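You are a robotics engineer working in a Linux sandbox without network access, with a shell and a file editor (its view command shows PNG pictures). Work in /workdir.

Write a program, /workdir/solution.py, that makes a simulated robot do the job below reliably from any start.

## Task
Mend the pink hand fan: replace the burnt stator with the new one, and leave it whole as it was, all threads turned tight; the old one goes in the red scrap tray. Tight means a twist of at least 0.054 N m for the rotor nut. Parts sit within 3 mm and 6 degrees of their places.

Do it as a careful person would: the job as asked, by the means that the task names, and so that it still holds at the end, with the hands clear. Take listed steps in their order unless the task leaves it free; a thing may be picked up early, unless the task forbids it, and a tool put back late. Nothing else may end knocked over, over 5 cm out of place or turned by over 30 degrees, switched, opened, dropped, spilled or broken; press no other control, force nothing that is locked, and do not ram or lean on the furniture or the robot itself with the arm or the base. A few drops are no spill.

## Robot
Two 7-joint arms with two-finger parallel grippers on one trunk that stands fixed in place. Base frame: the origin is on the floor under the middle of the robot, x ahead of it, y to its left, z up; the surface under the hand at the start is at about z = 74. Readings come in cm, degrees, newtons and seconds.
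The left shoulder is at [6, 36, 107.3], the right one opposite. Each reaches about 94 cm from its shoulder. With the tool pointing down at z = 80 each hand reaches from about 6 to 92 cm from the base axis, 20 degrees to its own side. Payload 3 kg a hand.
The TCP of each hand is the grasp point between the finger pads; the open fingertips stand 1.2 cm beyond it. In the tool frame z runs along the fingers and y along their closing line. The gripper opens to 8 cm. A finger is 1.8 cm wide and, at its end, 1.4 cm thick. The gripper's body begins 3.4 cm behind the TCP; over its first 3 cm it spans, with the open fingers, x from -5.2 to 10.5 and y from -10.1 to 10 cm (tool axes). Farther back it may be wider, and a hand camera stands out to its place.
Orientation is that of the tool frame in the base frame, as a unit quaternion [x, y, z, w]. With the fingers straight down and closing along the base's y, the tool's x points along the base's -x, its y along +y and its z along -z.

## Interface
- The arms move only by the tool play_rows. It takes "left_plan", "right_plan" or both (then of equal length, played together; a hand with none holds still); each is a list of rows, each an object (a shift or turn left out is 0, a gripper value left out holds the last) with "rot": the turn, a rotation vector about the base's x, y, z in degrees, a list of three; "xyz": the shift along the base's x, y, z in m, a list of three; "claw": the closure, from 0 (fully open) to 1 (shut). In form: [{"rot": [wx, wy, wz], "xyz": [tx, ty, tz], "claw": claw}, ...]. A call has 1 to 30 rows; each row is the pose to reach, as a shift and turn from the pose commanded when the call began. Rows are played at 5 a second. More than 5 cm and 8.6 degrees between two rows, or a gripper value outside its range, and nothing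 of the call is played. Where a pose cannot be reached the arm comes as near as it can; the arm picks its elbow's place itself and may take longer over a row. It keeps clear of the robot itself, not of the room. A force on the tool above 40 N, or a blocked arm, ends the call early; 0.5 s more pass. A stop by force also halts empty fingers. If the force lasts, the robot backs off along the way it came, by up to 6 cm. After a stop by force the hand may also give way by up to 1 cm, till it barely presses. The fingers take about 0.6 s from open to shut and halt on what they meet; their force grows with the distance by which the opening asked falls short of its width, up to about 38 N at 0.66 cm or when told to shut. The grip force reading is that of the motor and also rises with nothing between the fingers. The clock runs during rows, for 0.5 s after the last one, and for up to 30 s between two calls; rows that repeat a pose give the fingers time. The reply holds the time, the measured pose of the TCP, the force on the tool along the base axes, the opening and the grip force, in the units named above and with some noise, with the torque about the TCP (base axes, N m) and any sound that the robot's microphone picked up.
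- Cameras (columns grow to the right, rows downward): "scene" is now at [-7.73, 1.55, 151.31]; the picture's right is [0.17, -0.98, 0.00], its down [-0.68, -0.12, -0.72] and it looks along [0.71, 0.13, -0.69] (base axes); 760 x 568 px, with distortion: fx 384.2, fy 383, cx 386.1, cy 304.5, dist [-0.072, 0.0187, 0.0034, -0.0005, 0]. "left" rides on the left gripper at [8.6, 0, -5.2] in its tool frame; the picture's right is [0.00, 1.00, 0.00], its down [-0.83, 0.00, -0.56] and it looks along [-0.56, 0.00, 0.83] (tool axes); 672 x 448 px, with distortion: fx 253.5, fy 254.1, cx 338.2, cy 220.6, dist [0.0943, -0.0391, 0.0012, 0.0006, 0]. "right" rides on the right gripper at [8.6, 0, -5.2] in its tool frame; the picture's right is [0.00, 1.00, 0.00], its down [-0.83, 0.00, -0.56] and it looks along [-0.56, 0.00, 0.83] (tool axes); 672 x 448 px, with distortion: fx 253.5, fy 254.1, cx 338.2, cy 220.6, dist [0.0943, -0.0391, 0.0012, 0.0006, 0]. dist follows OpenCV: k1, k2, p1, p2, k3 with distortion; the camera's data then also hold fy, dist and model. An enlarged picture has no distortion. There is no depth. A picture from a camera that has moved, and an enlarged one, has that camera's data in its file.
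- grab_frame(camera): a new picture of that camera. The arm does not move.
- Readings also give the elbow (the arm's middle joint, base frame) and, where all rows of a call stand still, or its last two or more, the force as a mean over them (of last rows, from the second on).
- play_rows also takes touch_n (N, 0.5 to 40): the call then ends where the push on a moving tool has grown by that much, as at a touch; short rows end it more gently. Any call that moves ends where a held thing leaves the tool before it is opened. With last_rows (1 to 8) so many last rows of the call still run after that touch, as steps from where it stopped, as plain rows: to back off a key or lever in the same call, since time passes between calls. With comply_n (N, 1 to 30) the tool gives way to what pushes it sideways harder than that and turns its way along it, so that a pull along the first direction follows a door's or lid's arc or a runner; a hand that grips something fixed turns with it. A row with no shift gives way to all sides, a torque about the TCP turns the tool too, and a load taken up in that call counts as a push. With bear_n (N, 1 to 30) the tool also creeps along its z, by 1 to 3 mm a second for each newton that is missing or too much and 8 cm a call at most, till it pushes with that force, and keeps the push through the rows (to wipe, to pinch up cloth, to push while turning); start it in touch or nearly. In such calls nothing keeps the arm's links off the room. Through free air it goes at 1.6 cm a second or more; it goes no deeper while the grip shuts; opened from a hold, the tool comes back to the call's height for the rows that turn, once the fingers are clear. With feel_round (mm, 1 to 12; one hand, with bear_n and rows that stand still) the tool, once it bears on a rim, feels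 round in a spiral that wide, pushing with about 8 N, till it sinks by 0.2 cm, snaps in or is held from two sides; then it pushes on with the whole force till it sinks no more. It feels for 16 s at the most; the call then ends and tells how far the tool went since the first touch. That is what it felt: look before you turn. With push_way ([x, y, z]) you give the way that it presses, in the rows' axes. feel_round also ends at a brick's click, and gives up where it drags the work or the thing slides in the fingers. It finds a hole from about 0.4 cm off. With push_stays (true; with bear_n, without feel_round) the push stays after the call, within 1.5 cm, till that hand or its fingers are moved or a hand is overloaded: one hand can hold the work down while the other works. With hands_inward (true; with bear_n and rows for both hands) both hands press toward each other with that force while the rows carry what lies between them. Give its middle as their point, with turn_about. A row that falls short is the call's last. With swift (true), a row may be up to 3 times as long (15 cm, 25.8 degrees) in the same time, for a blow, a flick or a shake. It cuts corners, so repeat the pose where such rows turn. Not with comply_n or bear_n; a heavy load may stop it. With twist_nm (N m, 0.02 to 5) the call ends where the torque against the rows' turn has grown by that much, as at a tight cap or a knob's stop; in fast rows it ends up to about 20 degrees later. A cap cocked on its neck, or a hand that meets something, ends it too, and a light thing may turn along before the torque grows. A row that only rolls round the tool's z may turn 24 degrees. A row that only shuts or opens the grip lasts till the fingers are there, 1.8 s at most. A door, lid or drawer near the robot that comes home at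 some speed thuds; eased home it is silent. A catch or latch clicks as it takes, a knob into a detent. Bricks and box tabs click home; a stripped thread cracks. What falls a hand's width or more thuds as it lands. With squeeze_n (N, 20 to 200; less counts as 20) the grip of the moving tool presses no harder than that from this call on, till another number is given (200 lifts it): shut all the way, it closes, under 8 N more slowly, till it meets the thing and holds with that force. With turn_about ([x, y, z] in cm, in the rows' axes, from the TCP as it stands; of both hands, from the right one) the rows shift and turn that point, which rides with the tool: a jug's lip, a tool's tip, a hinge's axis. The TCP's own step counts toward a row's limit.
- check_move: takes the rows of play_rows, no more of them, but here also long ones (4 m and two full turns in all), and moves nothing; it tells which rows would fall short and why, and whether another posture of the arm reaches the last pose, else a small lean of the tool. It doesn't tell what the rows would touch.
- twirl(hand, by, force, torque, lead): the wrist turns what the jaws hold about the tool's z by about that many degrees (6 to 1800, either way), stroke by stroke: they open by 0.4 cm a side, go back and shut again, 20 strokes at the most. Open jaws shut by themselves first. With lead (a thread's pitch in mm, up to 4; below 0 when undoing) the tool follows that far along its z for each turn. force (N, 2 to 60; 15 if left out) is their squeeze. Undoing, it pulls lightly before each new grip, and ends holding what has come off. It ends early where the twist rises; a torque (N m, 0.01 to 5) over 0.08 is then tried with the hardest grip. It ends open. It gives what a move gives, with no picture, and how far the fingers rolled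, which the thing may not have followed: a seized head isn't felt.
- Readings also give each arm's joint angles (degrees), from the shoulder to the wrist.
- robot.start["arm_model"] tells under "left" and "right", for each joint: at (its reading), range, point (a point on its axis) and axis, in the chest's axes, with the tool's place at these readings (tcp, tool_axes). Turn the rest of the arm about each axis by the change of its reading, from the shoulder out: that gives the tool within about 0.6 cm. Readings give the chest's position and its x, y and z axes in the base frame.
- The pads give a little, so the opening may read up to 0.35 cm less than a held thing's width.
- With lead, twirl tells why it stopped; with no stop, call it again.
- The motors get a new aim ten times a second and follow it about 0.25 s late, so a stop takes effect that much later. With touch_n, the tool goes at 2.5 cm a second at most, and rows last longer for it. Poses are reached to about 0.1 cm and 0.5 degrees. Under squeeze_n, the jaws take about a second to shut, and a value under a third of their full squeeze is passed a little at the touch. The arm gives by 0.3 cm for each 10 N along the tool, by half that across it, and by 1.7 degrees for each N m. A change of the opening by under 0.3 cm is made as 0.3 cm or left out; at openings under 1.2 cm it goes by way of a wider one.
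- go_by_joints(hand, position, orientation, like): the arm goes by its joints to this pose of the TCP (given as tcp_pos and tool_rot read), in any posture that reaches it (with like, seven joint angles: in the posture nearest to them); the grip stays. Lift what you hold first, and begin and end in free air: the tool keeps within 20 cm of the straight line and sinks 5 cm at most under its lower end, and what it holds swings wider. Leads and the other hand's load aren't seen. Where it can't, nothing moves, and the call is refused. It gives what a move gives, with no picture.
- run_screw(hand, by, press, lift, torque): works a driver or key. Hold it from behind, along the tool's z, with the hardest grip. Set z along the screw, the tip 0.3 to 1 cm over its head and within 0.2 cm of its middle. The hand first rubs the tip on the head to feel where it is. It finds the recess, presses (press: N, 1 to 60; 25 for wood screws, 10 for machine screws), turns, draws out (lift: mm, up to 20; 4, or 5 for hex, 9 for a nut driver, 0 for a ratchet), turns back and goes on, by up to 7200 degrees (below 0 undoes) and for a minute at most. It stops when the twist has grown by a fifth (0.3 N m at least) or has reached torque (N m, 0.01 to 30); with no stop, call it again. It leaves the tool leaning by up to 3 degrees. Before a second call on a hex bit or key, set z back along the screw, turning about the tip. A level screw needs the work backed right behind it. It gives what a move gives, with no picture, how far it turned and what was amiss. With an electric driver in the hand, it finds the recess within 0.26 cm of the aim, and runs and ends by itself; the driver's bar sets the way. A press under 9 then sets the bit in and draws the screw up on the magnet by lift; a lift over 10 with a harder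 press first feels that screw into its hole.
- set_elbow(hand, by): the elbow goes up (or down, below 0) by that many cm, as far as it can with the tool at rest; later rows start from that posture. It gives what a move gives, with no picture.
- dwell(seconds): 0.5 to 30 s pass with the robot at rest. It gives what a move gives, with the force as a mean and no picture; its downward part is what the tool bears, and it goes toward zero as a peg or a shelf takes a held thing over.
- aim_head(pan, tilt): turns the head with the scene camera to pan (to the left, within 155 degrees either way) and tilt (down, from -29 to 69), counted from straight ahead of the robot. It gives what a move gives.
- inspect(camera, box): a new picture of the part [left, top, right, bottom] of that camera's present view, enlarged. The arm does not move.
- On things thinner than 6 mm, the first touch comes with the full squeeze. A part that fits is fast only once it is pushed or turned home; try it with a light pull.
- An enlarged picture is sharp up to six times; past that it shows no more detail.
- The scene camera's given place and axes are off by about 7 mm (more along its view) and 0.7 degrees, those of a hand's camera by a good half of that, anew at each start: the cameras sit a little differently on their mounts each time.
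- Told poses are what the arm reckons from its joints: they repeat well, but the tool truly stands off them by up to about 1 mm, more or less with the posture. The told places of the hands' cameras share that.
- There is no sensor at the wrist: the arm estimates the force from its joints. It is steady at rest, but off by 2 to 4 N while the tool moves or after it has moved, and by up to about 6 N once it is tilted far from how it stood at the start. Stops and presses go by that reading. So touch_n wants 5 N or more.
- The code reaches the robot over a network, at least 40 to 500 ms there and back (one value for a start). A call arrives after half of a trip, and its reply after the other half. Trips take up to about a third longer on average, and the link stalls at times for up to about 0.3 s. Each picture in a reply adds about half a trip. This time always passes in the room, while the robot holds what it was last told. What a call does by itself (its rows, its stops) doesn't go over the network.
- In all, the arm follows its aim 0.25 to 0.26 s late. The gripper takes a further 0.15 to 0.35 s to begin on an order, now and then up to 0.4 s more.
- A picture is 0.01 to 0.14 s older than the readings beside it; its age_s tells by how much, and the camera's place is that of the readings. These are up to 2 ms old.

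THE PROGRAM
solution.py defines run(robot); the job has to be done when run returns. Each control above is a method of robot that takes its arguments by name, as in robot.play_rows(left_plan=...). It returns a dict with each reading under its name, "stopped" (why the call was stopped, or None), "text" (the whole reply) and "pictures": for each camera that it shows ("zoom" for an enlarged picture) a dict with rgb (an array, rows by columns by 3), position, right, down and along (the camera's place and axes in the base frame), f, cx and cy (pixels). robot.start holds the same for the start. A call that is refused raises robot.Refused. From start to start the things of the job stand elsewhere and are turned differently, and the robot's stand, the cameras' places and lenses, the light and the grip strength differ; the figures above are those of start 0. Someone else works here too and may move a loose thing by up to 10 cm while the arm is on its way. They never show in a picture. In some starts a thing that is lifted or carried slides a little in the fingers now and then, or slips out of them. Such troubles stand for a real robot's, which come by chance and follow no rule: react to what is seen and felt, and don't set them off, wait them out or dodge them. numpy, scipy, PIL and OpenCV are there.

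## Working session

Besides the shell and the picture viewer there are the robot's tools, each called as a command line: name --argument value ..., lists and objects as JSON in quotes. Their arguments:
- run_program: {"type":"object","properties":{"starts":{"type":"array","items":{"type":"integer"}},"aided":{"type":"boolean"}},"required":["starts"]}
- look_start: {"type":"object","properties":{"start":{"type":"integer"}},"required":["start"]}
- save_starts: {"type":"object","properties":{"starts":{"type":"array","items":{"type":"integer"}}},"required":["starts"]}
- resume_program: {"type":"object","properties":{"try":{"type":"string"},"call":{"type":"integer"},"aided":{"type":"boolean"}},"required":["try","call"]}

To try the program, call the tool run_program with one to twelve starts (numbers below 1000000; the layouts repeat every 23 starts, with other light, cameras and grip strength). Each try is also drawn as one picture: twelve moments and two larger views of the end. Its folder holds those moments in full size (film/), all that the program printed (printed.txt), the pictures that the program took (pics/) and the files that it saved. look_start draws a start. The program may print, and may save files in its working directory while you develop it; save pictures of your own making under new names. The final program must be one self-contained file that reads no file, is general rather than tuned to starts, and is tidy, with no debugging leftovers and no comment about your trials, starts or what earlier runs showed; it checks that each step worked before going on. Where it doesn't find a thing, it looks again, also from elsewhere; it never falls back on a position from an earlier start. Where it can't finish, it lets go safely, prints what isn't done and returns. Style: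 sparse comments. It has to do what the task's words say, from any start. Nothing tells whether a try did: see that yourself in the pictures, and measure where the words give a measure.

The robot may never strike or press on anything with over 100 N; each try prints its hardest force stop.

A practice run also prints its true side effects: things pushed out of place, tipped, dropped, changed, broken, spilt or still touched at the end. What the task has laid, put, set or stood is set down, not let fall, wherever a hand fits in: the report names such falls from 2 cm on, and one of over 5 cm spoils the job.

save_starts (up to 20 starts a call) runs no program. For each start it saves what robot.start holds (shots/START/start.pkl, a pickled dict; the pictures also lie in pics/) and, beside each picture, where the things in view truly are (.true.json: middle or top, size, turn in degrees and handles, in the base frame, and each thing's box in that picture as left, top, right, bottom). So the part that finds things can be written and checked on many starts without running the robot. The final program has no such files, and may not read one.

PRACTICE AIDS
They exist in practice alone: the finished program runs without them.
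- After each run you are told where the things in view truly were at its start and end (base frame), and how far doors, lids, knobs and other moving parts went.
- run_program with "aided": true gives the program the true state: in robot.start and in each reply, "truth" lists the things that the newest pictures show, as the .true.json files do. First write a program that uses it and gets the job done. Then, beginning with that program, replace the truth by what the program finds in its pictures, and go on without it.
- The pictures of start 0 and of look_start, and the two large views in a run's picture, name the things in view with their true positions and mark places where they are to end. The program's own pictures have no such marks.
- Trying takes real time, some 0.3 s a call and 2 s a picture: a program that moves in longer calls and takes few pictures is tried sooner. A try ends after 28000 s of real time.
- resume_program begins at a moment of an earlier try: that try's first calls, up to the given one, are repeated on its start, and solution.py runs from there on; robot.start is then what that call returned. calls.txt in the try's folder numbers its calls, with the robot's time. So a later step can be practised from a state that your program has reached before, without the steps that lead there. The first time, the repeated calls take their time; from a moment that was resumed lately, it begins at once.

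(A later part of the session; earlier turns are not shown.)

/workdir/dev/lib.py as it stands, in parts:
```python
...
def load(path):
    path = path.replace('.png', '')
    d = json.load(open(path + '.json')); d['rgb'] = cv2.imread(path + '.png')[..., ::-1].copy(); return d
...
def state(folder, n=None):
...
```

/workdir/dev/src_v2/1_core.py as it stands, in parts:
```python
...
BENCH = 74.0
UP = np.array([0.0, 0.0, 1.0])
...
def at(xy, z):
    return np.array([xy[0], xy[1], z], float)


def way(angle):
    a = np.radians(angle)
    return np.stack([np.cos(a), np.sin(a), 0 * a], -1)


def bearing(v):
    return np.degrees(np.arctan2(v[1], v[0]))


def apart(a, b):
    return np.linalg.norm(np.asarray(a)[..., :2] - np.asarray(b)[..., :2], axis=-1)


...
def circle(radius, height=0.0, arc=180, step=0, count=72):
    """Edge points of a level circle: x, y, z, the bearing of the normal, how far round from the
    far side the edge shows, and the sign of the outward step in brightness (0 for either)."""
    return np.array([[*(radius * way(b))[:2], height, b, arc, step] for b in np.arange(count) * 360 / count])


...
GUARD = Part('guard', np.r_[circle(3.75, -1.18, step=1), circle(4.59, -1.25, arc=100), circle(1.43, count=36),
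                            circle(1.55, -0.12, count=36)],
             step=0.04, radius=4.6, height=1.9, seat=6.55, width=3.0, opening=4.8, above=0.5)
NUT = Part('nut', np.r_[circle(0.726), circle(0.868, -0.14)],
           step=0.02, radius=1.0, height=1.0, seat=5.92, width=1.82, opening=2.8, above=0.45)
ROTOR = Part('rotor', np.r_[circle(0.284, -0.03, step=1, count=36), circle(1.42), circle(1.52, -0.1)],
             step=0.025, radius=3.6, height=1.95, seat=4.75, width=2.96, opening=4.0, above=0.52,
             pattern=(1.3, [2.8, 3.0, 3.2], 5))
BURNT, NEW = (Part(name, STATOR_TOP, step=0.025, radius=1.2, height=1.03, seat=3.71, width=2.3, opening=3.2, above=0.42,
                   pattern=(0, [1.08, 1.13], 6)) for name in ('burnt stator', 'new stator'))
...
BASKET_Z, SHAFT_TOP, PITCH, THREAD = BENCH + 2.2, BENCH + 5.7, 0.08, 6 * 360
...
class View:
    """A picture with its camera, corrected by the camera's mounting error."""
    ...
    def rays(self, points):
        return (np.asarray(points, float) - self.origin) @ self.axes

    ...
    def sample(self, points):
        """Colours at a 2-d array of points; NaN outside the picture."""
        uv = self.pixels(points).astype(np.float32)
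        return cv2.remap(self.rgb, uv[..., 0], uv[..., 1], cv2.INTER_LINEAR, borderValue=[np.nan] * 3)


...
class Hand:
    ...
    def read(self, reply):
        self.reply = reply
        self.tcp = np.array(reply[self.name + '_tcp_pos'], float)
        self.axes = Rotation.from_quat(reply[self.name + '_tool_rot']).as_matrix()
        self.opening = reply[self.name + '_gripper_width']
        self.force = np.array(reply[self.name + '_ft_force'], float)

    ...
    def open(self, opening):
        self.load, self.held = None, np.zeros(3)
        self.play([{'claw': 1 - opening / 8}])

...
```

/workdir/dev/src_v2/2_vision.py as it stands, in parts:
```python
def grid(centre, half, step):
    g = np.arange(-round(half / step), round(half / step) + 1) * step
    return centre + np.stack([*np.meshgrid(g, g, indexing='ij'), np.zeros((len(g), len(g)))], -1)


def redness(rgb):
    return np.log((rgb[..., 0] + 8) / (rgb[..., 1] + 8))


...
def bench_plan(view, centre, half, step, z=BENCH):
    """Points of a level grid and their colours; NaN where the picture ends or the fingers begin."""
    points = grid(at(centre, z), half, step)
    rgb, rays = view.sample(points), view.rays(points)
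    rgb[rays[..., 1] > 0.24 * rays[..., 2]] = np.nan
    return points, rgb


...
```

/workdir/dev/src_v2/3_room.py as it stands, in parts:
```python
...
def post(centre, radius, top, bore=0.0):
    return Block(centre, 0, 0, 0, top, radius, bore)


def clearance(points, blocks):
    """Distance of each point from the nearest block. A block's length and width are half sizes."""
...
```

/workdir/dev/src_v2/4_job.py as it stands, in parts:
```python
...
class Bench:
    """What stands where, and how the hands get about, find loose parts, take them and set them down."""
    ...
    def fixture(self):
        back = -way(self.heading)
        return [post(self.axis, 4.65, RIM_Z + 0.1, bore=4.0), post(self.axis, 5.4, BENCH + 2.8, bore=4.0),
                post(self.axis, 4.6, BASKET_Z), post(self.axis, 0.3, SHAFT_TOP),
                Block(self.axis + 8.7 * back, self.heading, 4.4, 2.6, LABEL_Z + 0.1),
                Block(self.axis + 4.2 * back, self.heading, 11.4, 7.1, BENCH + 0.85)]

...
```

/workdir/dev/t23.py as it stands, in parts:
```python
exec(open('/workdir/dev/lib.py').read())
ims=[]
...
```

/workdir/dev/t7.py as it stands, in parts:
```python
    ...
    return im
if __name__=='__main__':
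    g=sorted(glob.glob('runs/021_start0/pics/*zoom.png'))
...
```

View /workdir/view/a.png

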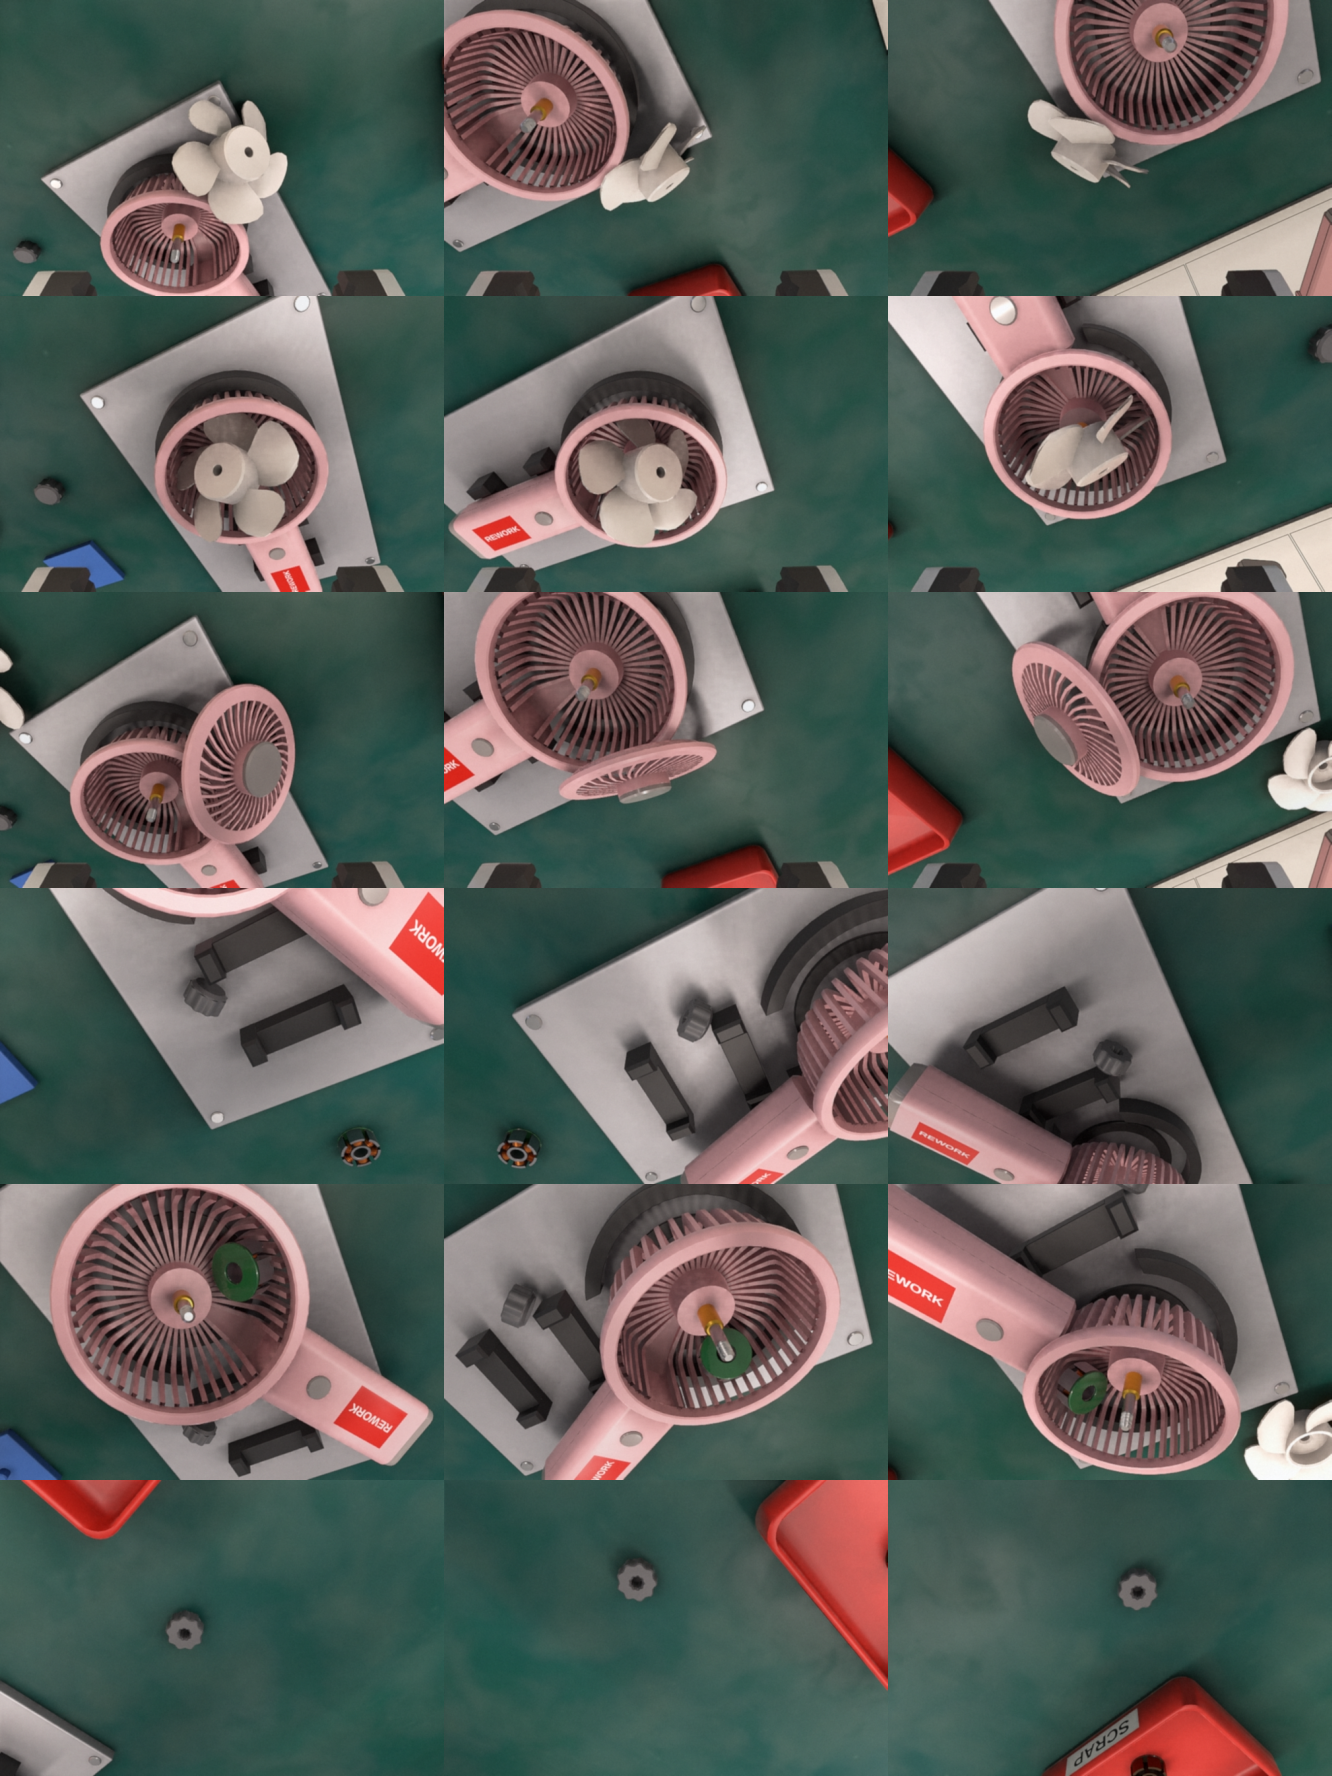

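```bash
cd /workdir; cat > dev/loc.py <<'E'
exec(open('/workdir/dev/lib.py').read())
UNDER = {NUT: np.r_[circle(0.27, count=36), circle(0.88)], NEW: np.r_[circle(0.42, count=36), circle(1.2)]}
UNDER[BURNT] = UNDER[NEW]


def frame(normal):
    """Axes with z along the normal and a level y."""
    return Rotation.from_euler('ZY', [bearing(normal), np.degrees(np.arccos(np.clip(normal[2], -1, 1)))], degrees=True).as_matrix()


def edge_maps(view, blur, distance):
    sigma = blur * view.focal[0] / distance
    dx, dy = (gaussian_filter(np.log(view.rgb + 20), (sigma, sigma, 0), order=o) * sigma * GAIN for o in ((0, 1, 0), (1, 0, 0)))
    strength = np.array([np.tanh(np.abs(dx * c + dy * s).max(2)) for c, s, _ in way(np.arange(0, 180, 15))])
    return np.pad(np.roll(strength, 6, 0) - 0.7 * strength, ((0, 0), (1, 1), (1, 1))).astype(np.float32)
GAIN = 12

def pose_match(views, maps, part, middles, normal, thin):
    axes, total, count = frame(normal), 0, 0
    faces = [(part.outline[::thin], axes)] + ([(UNDER[part][::thin], axes * [1, -1, -1])] if part in UNDER else [])
    for view, edges in zip(views, maps):
        sight = view.origin - middles.mean(0)
        sight = sight / np.linalg.norm(sight)
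        for outline, face in faces:
            walls = way(outline[:, 3]) @ face.T
            rim = np.linalg.norm(outline[:, :2], axis=1) > 0.45 * part.width
            shown = (face[:, 2] @ sight > 0.2) | rim & (walls @ sight > 0.2)
            offsets = ((outline[shown, :3] + part.height / 2 * UP) @ face.T @ view.axes).astype(np.float32)
            centres, tangents = view.rays(middles).astype(np.float32), np.cross(face[:, 2], walls[shown]) @ view.axes
            ray = centres.mean(0) + offsets
            turn = np.round(bearing((tangents - ray * tangents[:, 2:] / ray[:, 2:]).T) / 15).astype(int) % 12
            depth = centres[:, 2:] + offsets[:, 2]
            u, v = (np.clip((centres[:, i:i + 1] + offsets[:, i]) / depth * view.focal[i] + view.middle[i] + 1.5, 0, edges.shape[2 - i] - 1).astype(int) for i in (0, 1))
            total, count = total + edges[turn, v, u].sum(1), count + shown.sum()
    return total / (count + 60 / thin)


def find_pose(views, part, near, within, blocks, keep=25):
    step = part.width / 8
    middles = np.concatenate([grid(at(near, z), within, step).reshape(-1, 3) for z in np.arange(BENCH + part.height / 2, BENCH + 7.5, step)])
    room = np.minimum(clearance(middles, blocks), middles[:, 2] - BENCH)
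    middles = middles[(room > part.height / 2 - 0.4) & (room < min(part.radius, 2.6) + 0.3)]
    k = np.arange(120) + 0.5
    z = 1 - k / 60
    normals = np.r_[[UP, -UP], way(137.508 * k) * np.sqrt(1 - z * z)[:, None] + z[:, None] * UP]
    normals = normals[normals[:, 2] > (-2 if part in UNDER else 0.3)]
    distance = np.linalg.norm(views[0].origin - near)
    coarse, fine = ([edge_maps(view, blur, distance) for view in views] for blur in (step / 2, 0.05))
    found = []
    for normal in normals:
        scores = pose_match(views, coarse, part, middles, normal, 4)
        for _ in range(3):
            middle = middles[scores.argmax()]
            found.append((scores.max(), middle, normal))
            scores[np.linalg.norm(middles - middle, axis=1) < 1] = -1
    shifts = np.stack(np.meshgrid(*[[0, -1, 1]] * 3), -1).reshape(-1, 3)
    best = []
    for _, middle, normal in sorted(found, key=lambda f: -f[0])[:keep]:
        for maps, size in ((coarse, 0.6), (coarse, 0.4), (fine, 0.3), (fine, 0.3), (fine, 0.2), (fine, 0.15), (fine, 0.1)):
            tried = middle + size * step * shifts
            leans = [n / np.linalg.norm(n) for n in normal + 0.25 * size * shifts[shifts[:, 2] == 0] @ frame(normal).T]
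            scores = np.array([pose_match(views, maps, part, tried, n, 1) for n in leans])
            i, j = np.unravel_index(scores.argmax(), scores.shape)
            normal, middle = leans[i], tried[j]
        best.append((scores.max(), middle, normal))
    return sorted(best, key=lambda f: -f[0]), len(middles)

PARTS = {p.name: p for p in (GUARD, NUT, ROTOR, BURNT, NEW)}
def one(f):
    d = pickle.load(open(f, 'rb')); part = PARTS[d['part']]
    views = [View(p, d['error']) for p in d['views']]
    b = Bench.__new__(Bench); b.axis, b.heading = d['axis'], d['heading']
    blocks = [k for k in b.fixture() if k.top != SHAFT_TOP and k.top != BASKET_Z] + [post(b.axis, 4.6, 75.8), post(b.axis, 1.1, 76.68)]
    t = time.time(); best, n = find_pose(views, part, d['near'], 6, blocks); s, m, nrm = best[0]
    T = d['truth']; other = [q for q in best if np.linalg.norm(q[1] - m) > 1 or q[2] @ nrm < 0.8]
    return (f"{f[5:8]} {f.split('drop')[1][:-4]:2s} {part.name[:6]:6s} {d['kind']:6s} score {s:.2f} err {np.round(m - T['centre'], 1)} tilt {np.degrees(np.arccos(nrm[2])):.0f}/{T['tilt']}"
            f" next {other[0][0] if other else 0:.2f} n {n} {time.time() - t:.0f}s")
if __name__ == '__main__':
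    from multiprocessing import Pool
    files = sorted((f for a in sys.argv[1:] for f in glob.glob(f'runs/{a}*/drop*.pkl')), key=lambda f: (f[:8], int(f.split('drop')[1][:-4])))
    with Pool(os.cpu_count()) as p: print('\n'.join(p.map(one, files, 1)))
E
nproc; OMP_NUM_THREADS=1 python dev/loc.py 040 041
```

```text
2
040 0  nut    mat    score 0.52 err [ 0.1  0.1 -0.1] tilt 3/0 next 0.36 n 11236 6s
040 1  nut    mat    score 0.53 err [ 0.1  0.  -0. ] tilt 3/0 next 0.37 n 11236 6s
040 2  nut    mat    score 0.51 err [-0. -0.  0.] tilt 5/0 next 0.37 n 11236 6s
040 3  nut    mat    score 0.55 err [ 0.1  0.1 -0.1] tilt 177/180 next 0.42 n 11236 6s
040 4  nut    plate  score 0.36 err [0.  0.1 0. ] tilt 20/0 next 0.33 n 23826 8s
041 0  rotor  edge   score 0.44 err [-0.1  0.1  0. ] tilt 50/53 next 0.39 n 9255 3s
041 1  rotor  basket score 0.50 err [ 0.1 -0.1  0.1] tilt 55/55 next 0.46 n 10818 3s
041 2  rotor  edge   score 0.49 err [-0.1  0.2 -0.3] tilt 7/180 next 0.40 n 6755 3s
041 3  guard  edge   score 0.45 err [0.1 0.1 0.1] tilt 45/47 next 0.35 n 9934 3s
041 4  guard  basket score 0.45 err [ 0.1  0.1 -0.1] tilt 7/7 next 0.27 n 10507 3s
041 5  guard  edge   score 0.54 err [ 0.1  0.  -0.1] tilt 6/7 next 0.26 n 8425 3s
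041 6  guard  mat    score 0.54 err [-0.   0.1 -0. ] tilt 1/0 next 0.25 n 6534 3s
041 7  nut    mat    score 0.51 err [ 0.1  0.1 -0. ] tilt 1/0 next 0.37 n 11343 6s
041 8  nut    mat    score 0.50 err [-0.1  0.  -0. ] tilt 2/0 next 0.35 n 11236 6s
041 9  nut    mat    score 0.52 err [ 0.1  0.  -0.1] tilt 2/0 next 0.37 n 11236 6s
041 10 nut    mat    score 0.52 err [ 0.   0.1 -0.1] tilt 2/0 next 0.38 n 11236 5s
041 11 nut    plate  score 0.43 err [ 0.1  0.1 -0.1] tilt 90/90 next 0.40 n 21851 8s
041 12 new st mat    score 0.53 err [ 0.   0.  -0.1] tilt 1/0 next 0.52 n 7396 5s
041 13 new st mat    score 0.53 err [ 0.1  0.1 -0.1] tilt 2/0 next 0.52 n 7558 5s
041 14 new st mat    score 0.53 err [ 0.  -0.  -0.1] tilt 2/0 next 0.52 n 7396 5s
041 15 new st mat    score 0.52 err [ 0.1  0.1 -0.1] tilt 1/0 next 0.52 n 7396 5s
041 16 new st mat    score 0.53 err [ 0.1  0.1 -0.1] tilt 0/0 next 0.52 n 7396 5s
041 17 new st basket score 0.49 err [ 0.   0.1 -0. ] tilt 139/139 next 0.47 n 17884 8s
```

```bash
cd /workdir; cat > dev/lump.py <<'E'
exec(open('/workdir/dev/lib.py').read())
def lumps2(view, centre, part, blocks):
    """Places where something of about the part's size stands out from the plain mat, likeliest first."""
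    step = 0.2
    points, rgb = bench_plan(view, centre, 40, step, BENCH + part.height / 2)
    dx, dy = (np.nan_to_num(gaussian_filter(np.log(rgb + 20), (1, 1, 0), order=o)) for o in ((1, 0, 0), (0, 1, 0)))
    xx, xy, yy = (gaussian_filter((a * b).sum(2), 0.6 * part.radius / step) for a, b in ((dx, dx), (dx, dy), (dy, dy)))
    score = np.sqrt(np.maximum(xx + yy - np.hypot(xx - yy, 2 * xy), 0))
    peaks = (score == maximum_filter(score, int(3 * part.radius / step))) & (score > 0.012)
    out = []
    for point, s in zip(points[peaks], score[peaks]):
        sight = point + np.arange(0, 6, 0.5)[:, None] * (view.origin - point) / (view.origin - point)[2]
        around = view.sample(point + np.array([1.2, 2])[:, None, None] * way(np.arange(0, 360, 10)) + part.radius * way(np.arange(0, 360, 10)))
        m = (redness(around) < -0.08).mean()
        if clearance(sight, blocks).min() > 0.3 and m > 0.55:
            out.append((s, point, m))
    return sorted(out, key=lambda o: -o[0])
PARTS = {p.name: p for p in (GUARD, NUT, ROTOR, BURNT, NEW)}
def show(tag, L, true):
    k = [i for i, l in enumerate(L) if apart(l[1], true) < 1.5]
    print(tag, 'rank', k[:1], ' '.join(f"{'*' if apart(l[1], true) < 1.5 else ''}{l[0]:.3f}/{l[2]:.1f}@{l[1][0]:.0f},{l[1][1]:.0f}" for l in L[:5]), len(L))
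if __name__ == '__main__':
  for f in sorted(glob.glob('runs/03[67]_start*')):
    f = f[5:]; s = int(f.split('start')[1]); n = int([l for l in open(f'runs/{f}/log.txt') if '] pop_guard' in l][0][1:5])
    job = state(f, n); true = job.lies[NEW]
    for v in job.overviews: show(f, lumps2(v, job.axis, NEW, job.blocks(without=NEW)), true)
  job = state('037_start137', 130)
  for f in sorted(glob.glob('runs/04[01]*/drop*.pkl')):
    d = pickle.load(open(f, 'rb')); part = PARTS[d['part']]
    if d['kind'] != 'mat': continue
    for p in job.lies: job.lies[p] = at(d['all'][{'guard': 'front guard', 'nut': 'rotor nut', 'rotor': 'white rotor'}.get(p.name, p.name)]['centre'], BENCH + p.height) if p is not NEW or 'new stator' in d['all'] else job.lies[p]
    show(part.name, lumps2(View(d['wide'], d['error']), d['near'], part, job.blocks(without=part)), d['truth']['centre'])
E
python dev/lump.py | sed 's/^03._start//'
```

```text
115 rank [0] *0.224/1.0@56,40 0.035/1.0@56,0 0.035/1.0@63,46 0.034/0.7@76,7 0.034/0.9@80,-6 41
115 rank [] 0.040/0.6@84,5 0.035/0.7@83,-0 0.034/1.0@69,39 0.033/0.8@71,7 0.033/0.8@82,-4 42
116 rank [0] *0.190/1.0@52,25 0.035/1.0@54,38 0.034/0.7@71,-3 0.033/1.0@58,36 0.031/1.0@62,29 33
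116 rank [] 0.041/0.7@66,14 0.041/0.7@79,1 0.036/0.8@79,-4 0.034/0.6@80,8 0.033/0.7@79,23 39
117 rank [] 0.039/0.7@69,-10 0.038/1.0@60,1 0.037/1.0@64,48 0.036/1.0@68,45 0.035/0.7@81,8 46
117 rank [0] *0.209/1.0@89,10 0.045/0.6@94,22 0.043/0.7@76,25 0.036/0.8@81,7 0.036/0.8@76,7 37
118 rank [0] *0.266/1.0@82,7 0.037/1.0@64,28 0.036/1.0@68,26 0.034/1.0@72,19 0.029/1.0@65,14 41
118 rank [0] *0.231/1.0@81,7 0.050/0.7@76,4 0.038/0.7@91,-8 0.037/0.9@90,-14 0.036/0.6@94,2 49
119 rank [0] *0.348/1.0@71,-7 0.033/1.0@58,36 0.033/1.0@62,29 0.031/0.6@59,-21 0.031/1.0@55,38 32
119 rank [0] *0.246/1.0@71,-7 0.044/0.8@80,1 0.037/0.7@81,27 0.037/0.7@80,8 0.036/1.0@65,29 44
120 rank [] 0.043/1.0@58,36 0.039/1.0@54,38 0.038/0.9@49,23 0.037/1.0@56,24 0.035/1.0@62,30 35
120 rank [] 0.051/0.7@66,14 0.036/0.8@66,-3 0.035/1.0@79,-18 0.033/0.6@85,19 0.031/1.0@70,31 41
121 rank [0] *0.308/1.0@70,-2 0.042/0.7@64,-16 0.037/1.0@59,43 0.036/0.7@76,2 0.035/1.0@56,-5 48
121 rank [0] *0.290/1.0@70,-2 0.041/0.7@71,20 0.037/0.8@86,13 0.036/1.0@84,-13 0.035/0.7@90,25 44
122 rank [0] *0.332/1.0@81,23 0.036/1.0@64,43 0.034/1.0@68,41 0.034/0.7@81,2 0.034/0.7@69,-16 43
122 rank [0] *0.272/1.0@81,23 0.056/0.7@95,27 0.042/0.7@76,20 0.041/0.8@89,1 0.041/0.8@90,6 42
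123 rank [0] *0.194/1.0@53,16 0.038/1.0@46,-10 0.037/1.0@53,36 0.037/0.7@54,-20 0.036/0.7@66,-3 45
123 rank [0] *0.281/0.9@53,16 0.040/0.6@80,10 0.035/1.0@74,-19 0.035/0.8@61,-3 0.034/1.0@59,29 41
124 rank [0] *0.359/1.0@78,34 0.039/1.0@59,48 0.037/1.0@63,46 0.035/1.0@56,0 0.035/0.7@64,-10 41
124 rank [0] *0.246/1.0@78,34 0.047/0.7@71,24 0.040/0.6@89,8 0.039/0.9@87,12 0.034/1.0@69,39 42
125 rank [0] *0.302/1.0@84,29 0.041/1.0@68,46 0.038/0.7@81,7 0.038/1.0@64,48 0.036/1.0@72,39 43
125 rank [0] *0.216/1.0@84,28 0.050/0.7@76,24 0.044/0.8@90,12 0.040/0.8@91,37 0.037/1.0@74,39 45
126 rank [0] *0.324/1.0@70,26 0.040/1.0@57,31 0.039/0.7@59,-25 0.038/1.0@53,33 0.036/1.0@55,19 41
126 rank [0] *0.257/1.0@70,26 0.042/0.8@80,-17 0.041/0.8@79,-9 0.039/0.8@81,-22 0.036/0.8@66,-8 37
127 rank [0] *0.310/1.0@82,28 0.037/1.0@68,46 0.036/1.0@61,0 0.035/1.0@64,48 0.032/0.9@85,-5 44
127 rank [0] *0.250/1.0@82,27 0.045/0.7@76,24 0.043/0.7@90,12 0.043/0.8@89,6 0.034/1.0@74,39 42
128 rank [] 0.041/1.0@60,39 0.039/1.0@53,46 0.038/0.7@66,7 0.037/0.7@54,-11 0.036/1.0@57,39 45
128 rank [0] *0.143/0.7@73,13 0.045/0.8@76,18 0.040/1.0@60,39 0.039/0.7@76,25 0.039/1.0@56,39 46
129 rank [0] *0.075/0.9@44,-0 0.036/0.7@66,-13 0.036/0.7@54,-31 0.035/1.0@49,27 0.034/1.0@53,26 42
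129 rank [] 0.035/0.7@76,10 0.034/1.0@74,-28 0.033/0.9@74,-19 0.032/0.9@76,17 0.031/0.8@76,13 44
130 rank [0] *0.184/0.7@78,30 0.038/1.0@54,48 0.038/1.0@58,46 0.038/0.6@71,7 0.035/0.7@59,-10 43
130 rank [0] *0.171/1.0@78,30 0.047/0.7@66,24 0.038/0.7@83,-0 0.036/0.8@66,7 0.035/0.9@82,12 40
131 rank [0] *0.208/1.0@64,26 0.039/1.0@54,33 0.038/1.0@77,27 0.037/1.0@58,31 0.036/0.7@71,-8 51
131 rank [0] *0.210/1.0@64,26 0.040/0.8@80,-18 0.039/0.6@85,7 0.033/0.8@66,-8 0.033/1.0@67,32 47
132 rank [0] *0.263/1.0@68,23 0.037/1.0@59,28 0.035/1.0@63,26 0.033/0.7@76,-13 0.032/1.0@61,29 30
132 rank [0] *0.271/1.0@68,23 0.040/0.7@86,-8 0.034/0.6@89,10 0.031/0.8@86,-2 0.031/1.0@80,14 42
133 rank [] 0.040/1.0@64,43 0.037/0.7@69,-15 0.037/1.0@61,-5 0.036/1.0@67,43 0.036/1.0@68,41 46
133 rank [] 0.037/0.7@91,24 0.037/1.0@89,-13 0.037/1.0@74,34 0.036/0.9@92,32 0.035/0.8@77,2 44
134 rank [0] *0.159/1.0@60,21 0.041/0.7@64,-20 0.038/1.0@59,38 0.037/1.0@56,-10 0.035/1.0@62,38 40
134 rank [0] *0.227/0.7@61,21 0.039/0.7@84,2 0.036/0.8@86,8 0.035/0.8@71,-3 0.032/0.8@76,-3 43
135 rank [0] *0.137/1.0@62,14 0.037/0.7@64,-26 0.035/0.9@80,-20 0.034/1.0@59,33 0.033/0.7@76,-8 43
135 rank [0] *0.254/1.0@63,14 0.042/0.7@71,10 0.040/0.6@88,-4 0.035/0.6@90,6 0.035/0.8@72,-8 54
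136 rank [0] *0.297/0.8@70,-3 0.036/1.0@59,38 0.034/1.0@63,36 0.032/1.0@62,39 0.032/1.0@67,29 49
136 rank [0] *0.325/0.9@70,-3 0.042/0.7@71,15 0.040/0.7@89,-2 0.033/1.0@70,29 0.033/1.0@80,24 52
137 rank [0] *0.104/1.0@49,5 0.040/0.7@71,-3 0.036/1.0@58,36 0.036/1.0@54,38 0.034/1.0@62,29 46
137 rank [] 0.048/0.7@66,14 0.039/0.8@84,-2 0.035/1.0@80,-18 0.034/0.8@67,-3 0.031/0.8@81,15 48
nut rank [0] *0.182/1.0@52,-14 0.097/0.7@23,-28 0.062/0.7@23,-32 0.056/0.6@22,-24 0.045/1.0@25,-21 75
nut rank [0] *0.167/1.0@48,-9 0.078/0.7@23,-24 0.048/0.7@22,-21 0.043/1.0@25,-21 0.040/0.7@23,-29 67
nut rank [0] *0.187/1.0@53,32 0.131/0.7@49,7 0.044/0.6@68,14 0.041/1.0@67,49 0.037/1.0@57,37 62
nut rank [0] *0.218/1.0@57,-11 0.039/0.6@57,-2 0.035/0.6@69,-2 0.032/0.8@84,-2 0.028/1.0@49,-12 57
nut rank [0] *0.175/1.0@76,34 0.053/0.7@66,14 0.037/1.0@74,48 0.031/0.7@79,67 0.030/1.0@72,31 62
new stator rank [0] *0.270/1.0@49,23 0.037/1.0@56,39 0.037/1.0@53,38 0.035/1.0@55,25 0.032/1.0@60,16 51
new stator rank [0] *0.241/1.0@52,-10 0.037/0.7@25,-21 0.035/1.0@57,-15 0.031/1.0@55,-19 0.029/1.0@59,-19 46
new stator rank [0] *0.232/1.0@45,18 0.039/1.0@53,38 0.038/1.0@51,31 0.038/0.6@52,8 0.035/1.0@55,25 63
new stator rank [0] *0.244/1.0@54,-8 0.034/1.0@49,-11 0.031/0.6@69,-2 0.030/1.0@58,-16 0.029/0.8@84,-2 46
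new stator rank [0] *0.213/1.0@71,27 0.033/1.0@75,48 0.031/0.7@84,2 0.030/1.0@76,32 0.030/1.0@76,35 44
guard rank [0] *0.203/0.9@61,33 1
nut rank [0] *0.177/1.0@49,19 0.051/1.0@41,17 0.046/1.0@43,23 0.042/1.0@53,38 0.041/0.9@42,25 70
nut rank [0] *0.182/1.0@53,26 0.046/1.0@53,30 0.045/1.0@44,12 0.036/1.0@67,49 0.036/1.0@56,39 68
nut rank [0] *0.177/1.0@47,19 0.064/1.0@40,17 0.042/1.0@53,38 0.040/1.0@53,30 0.038/1.0@51,30 66
```

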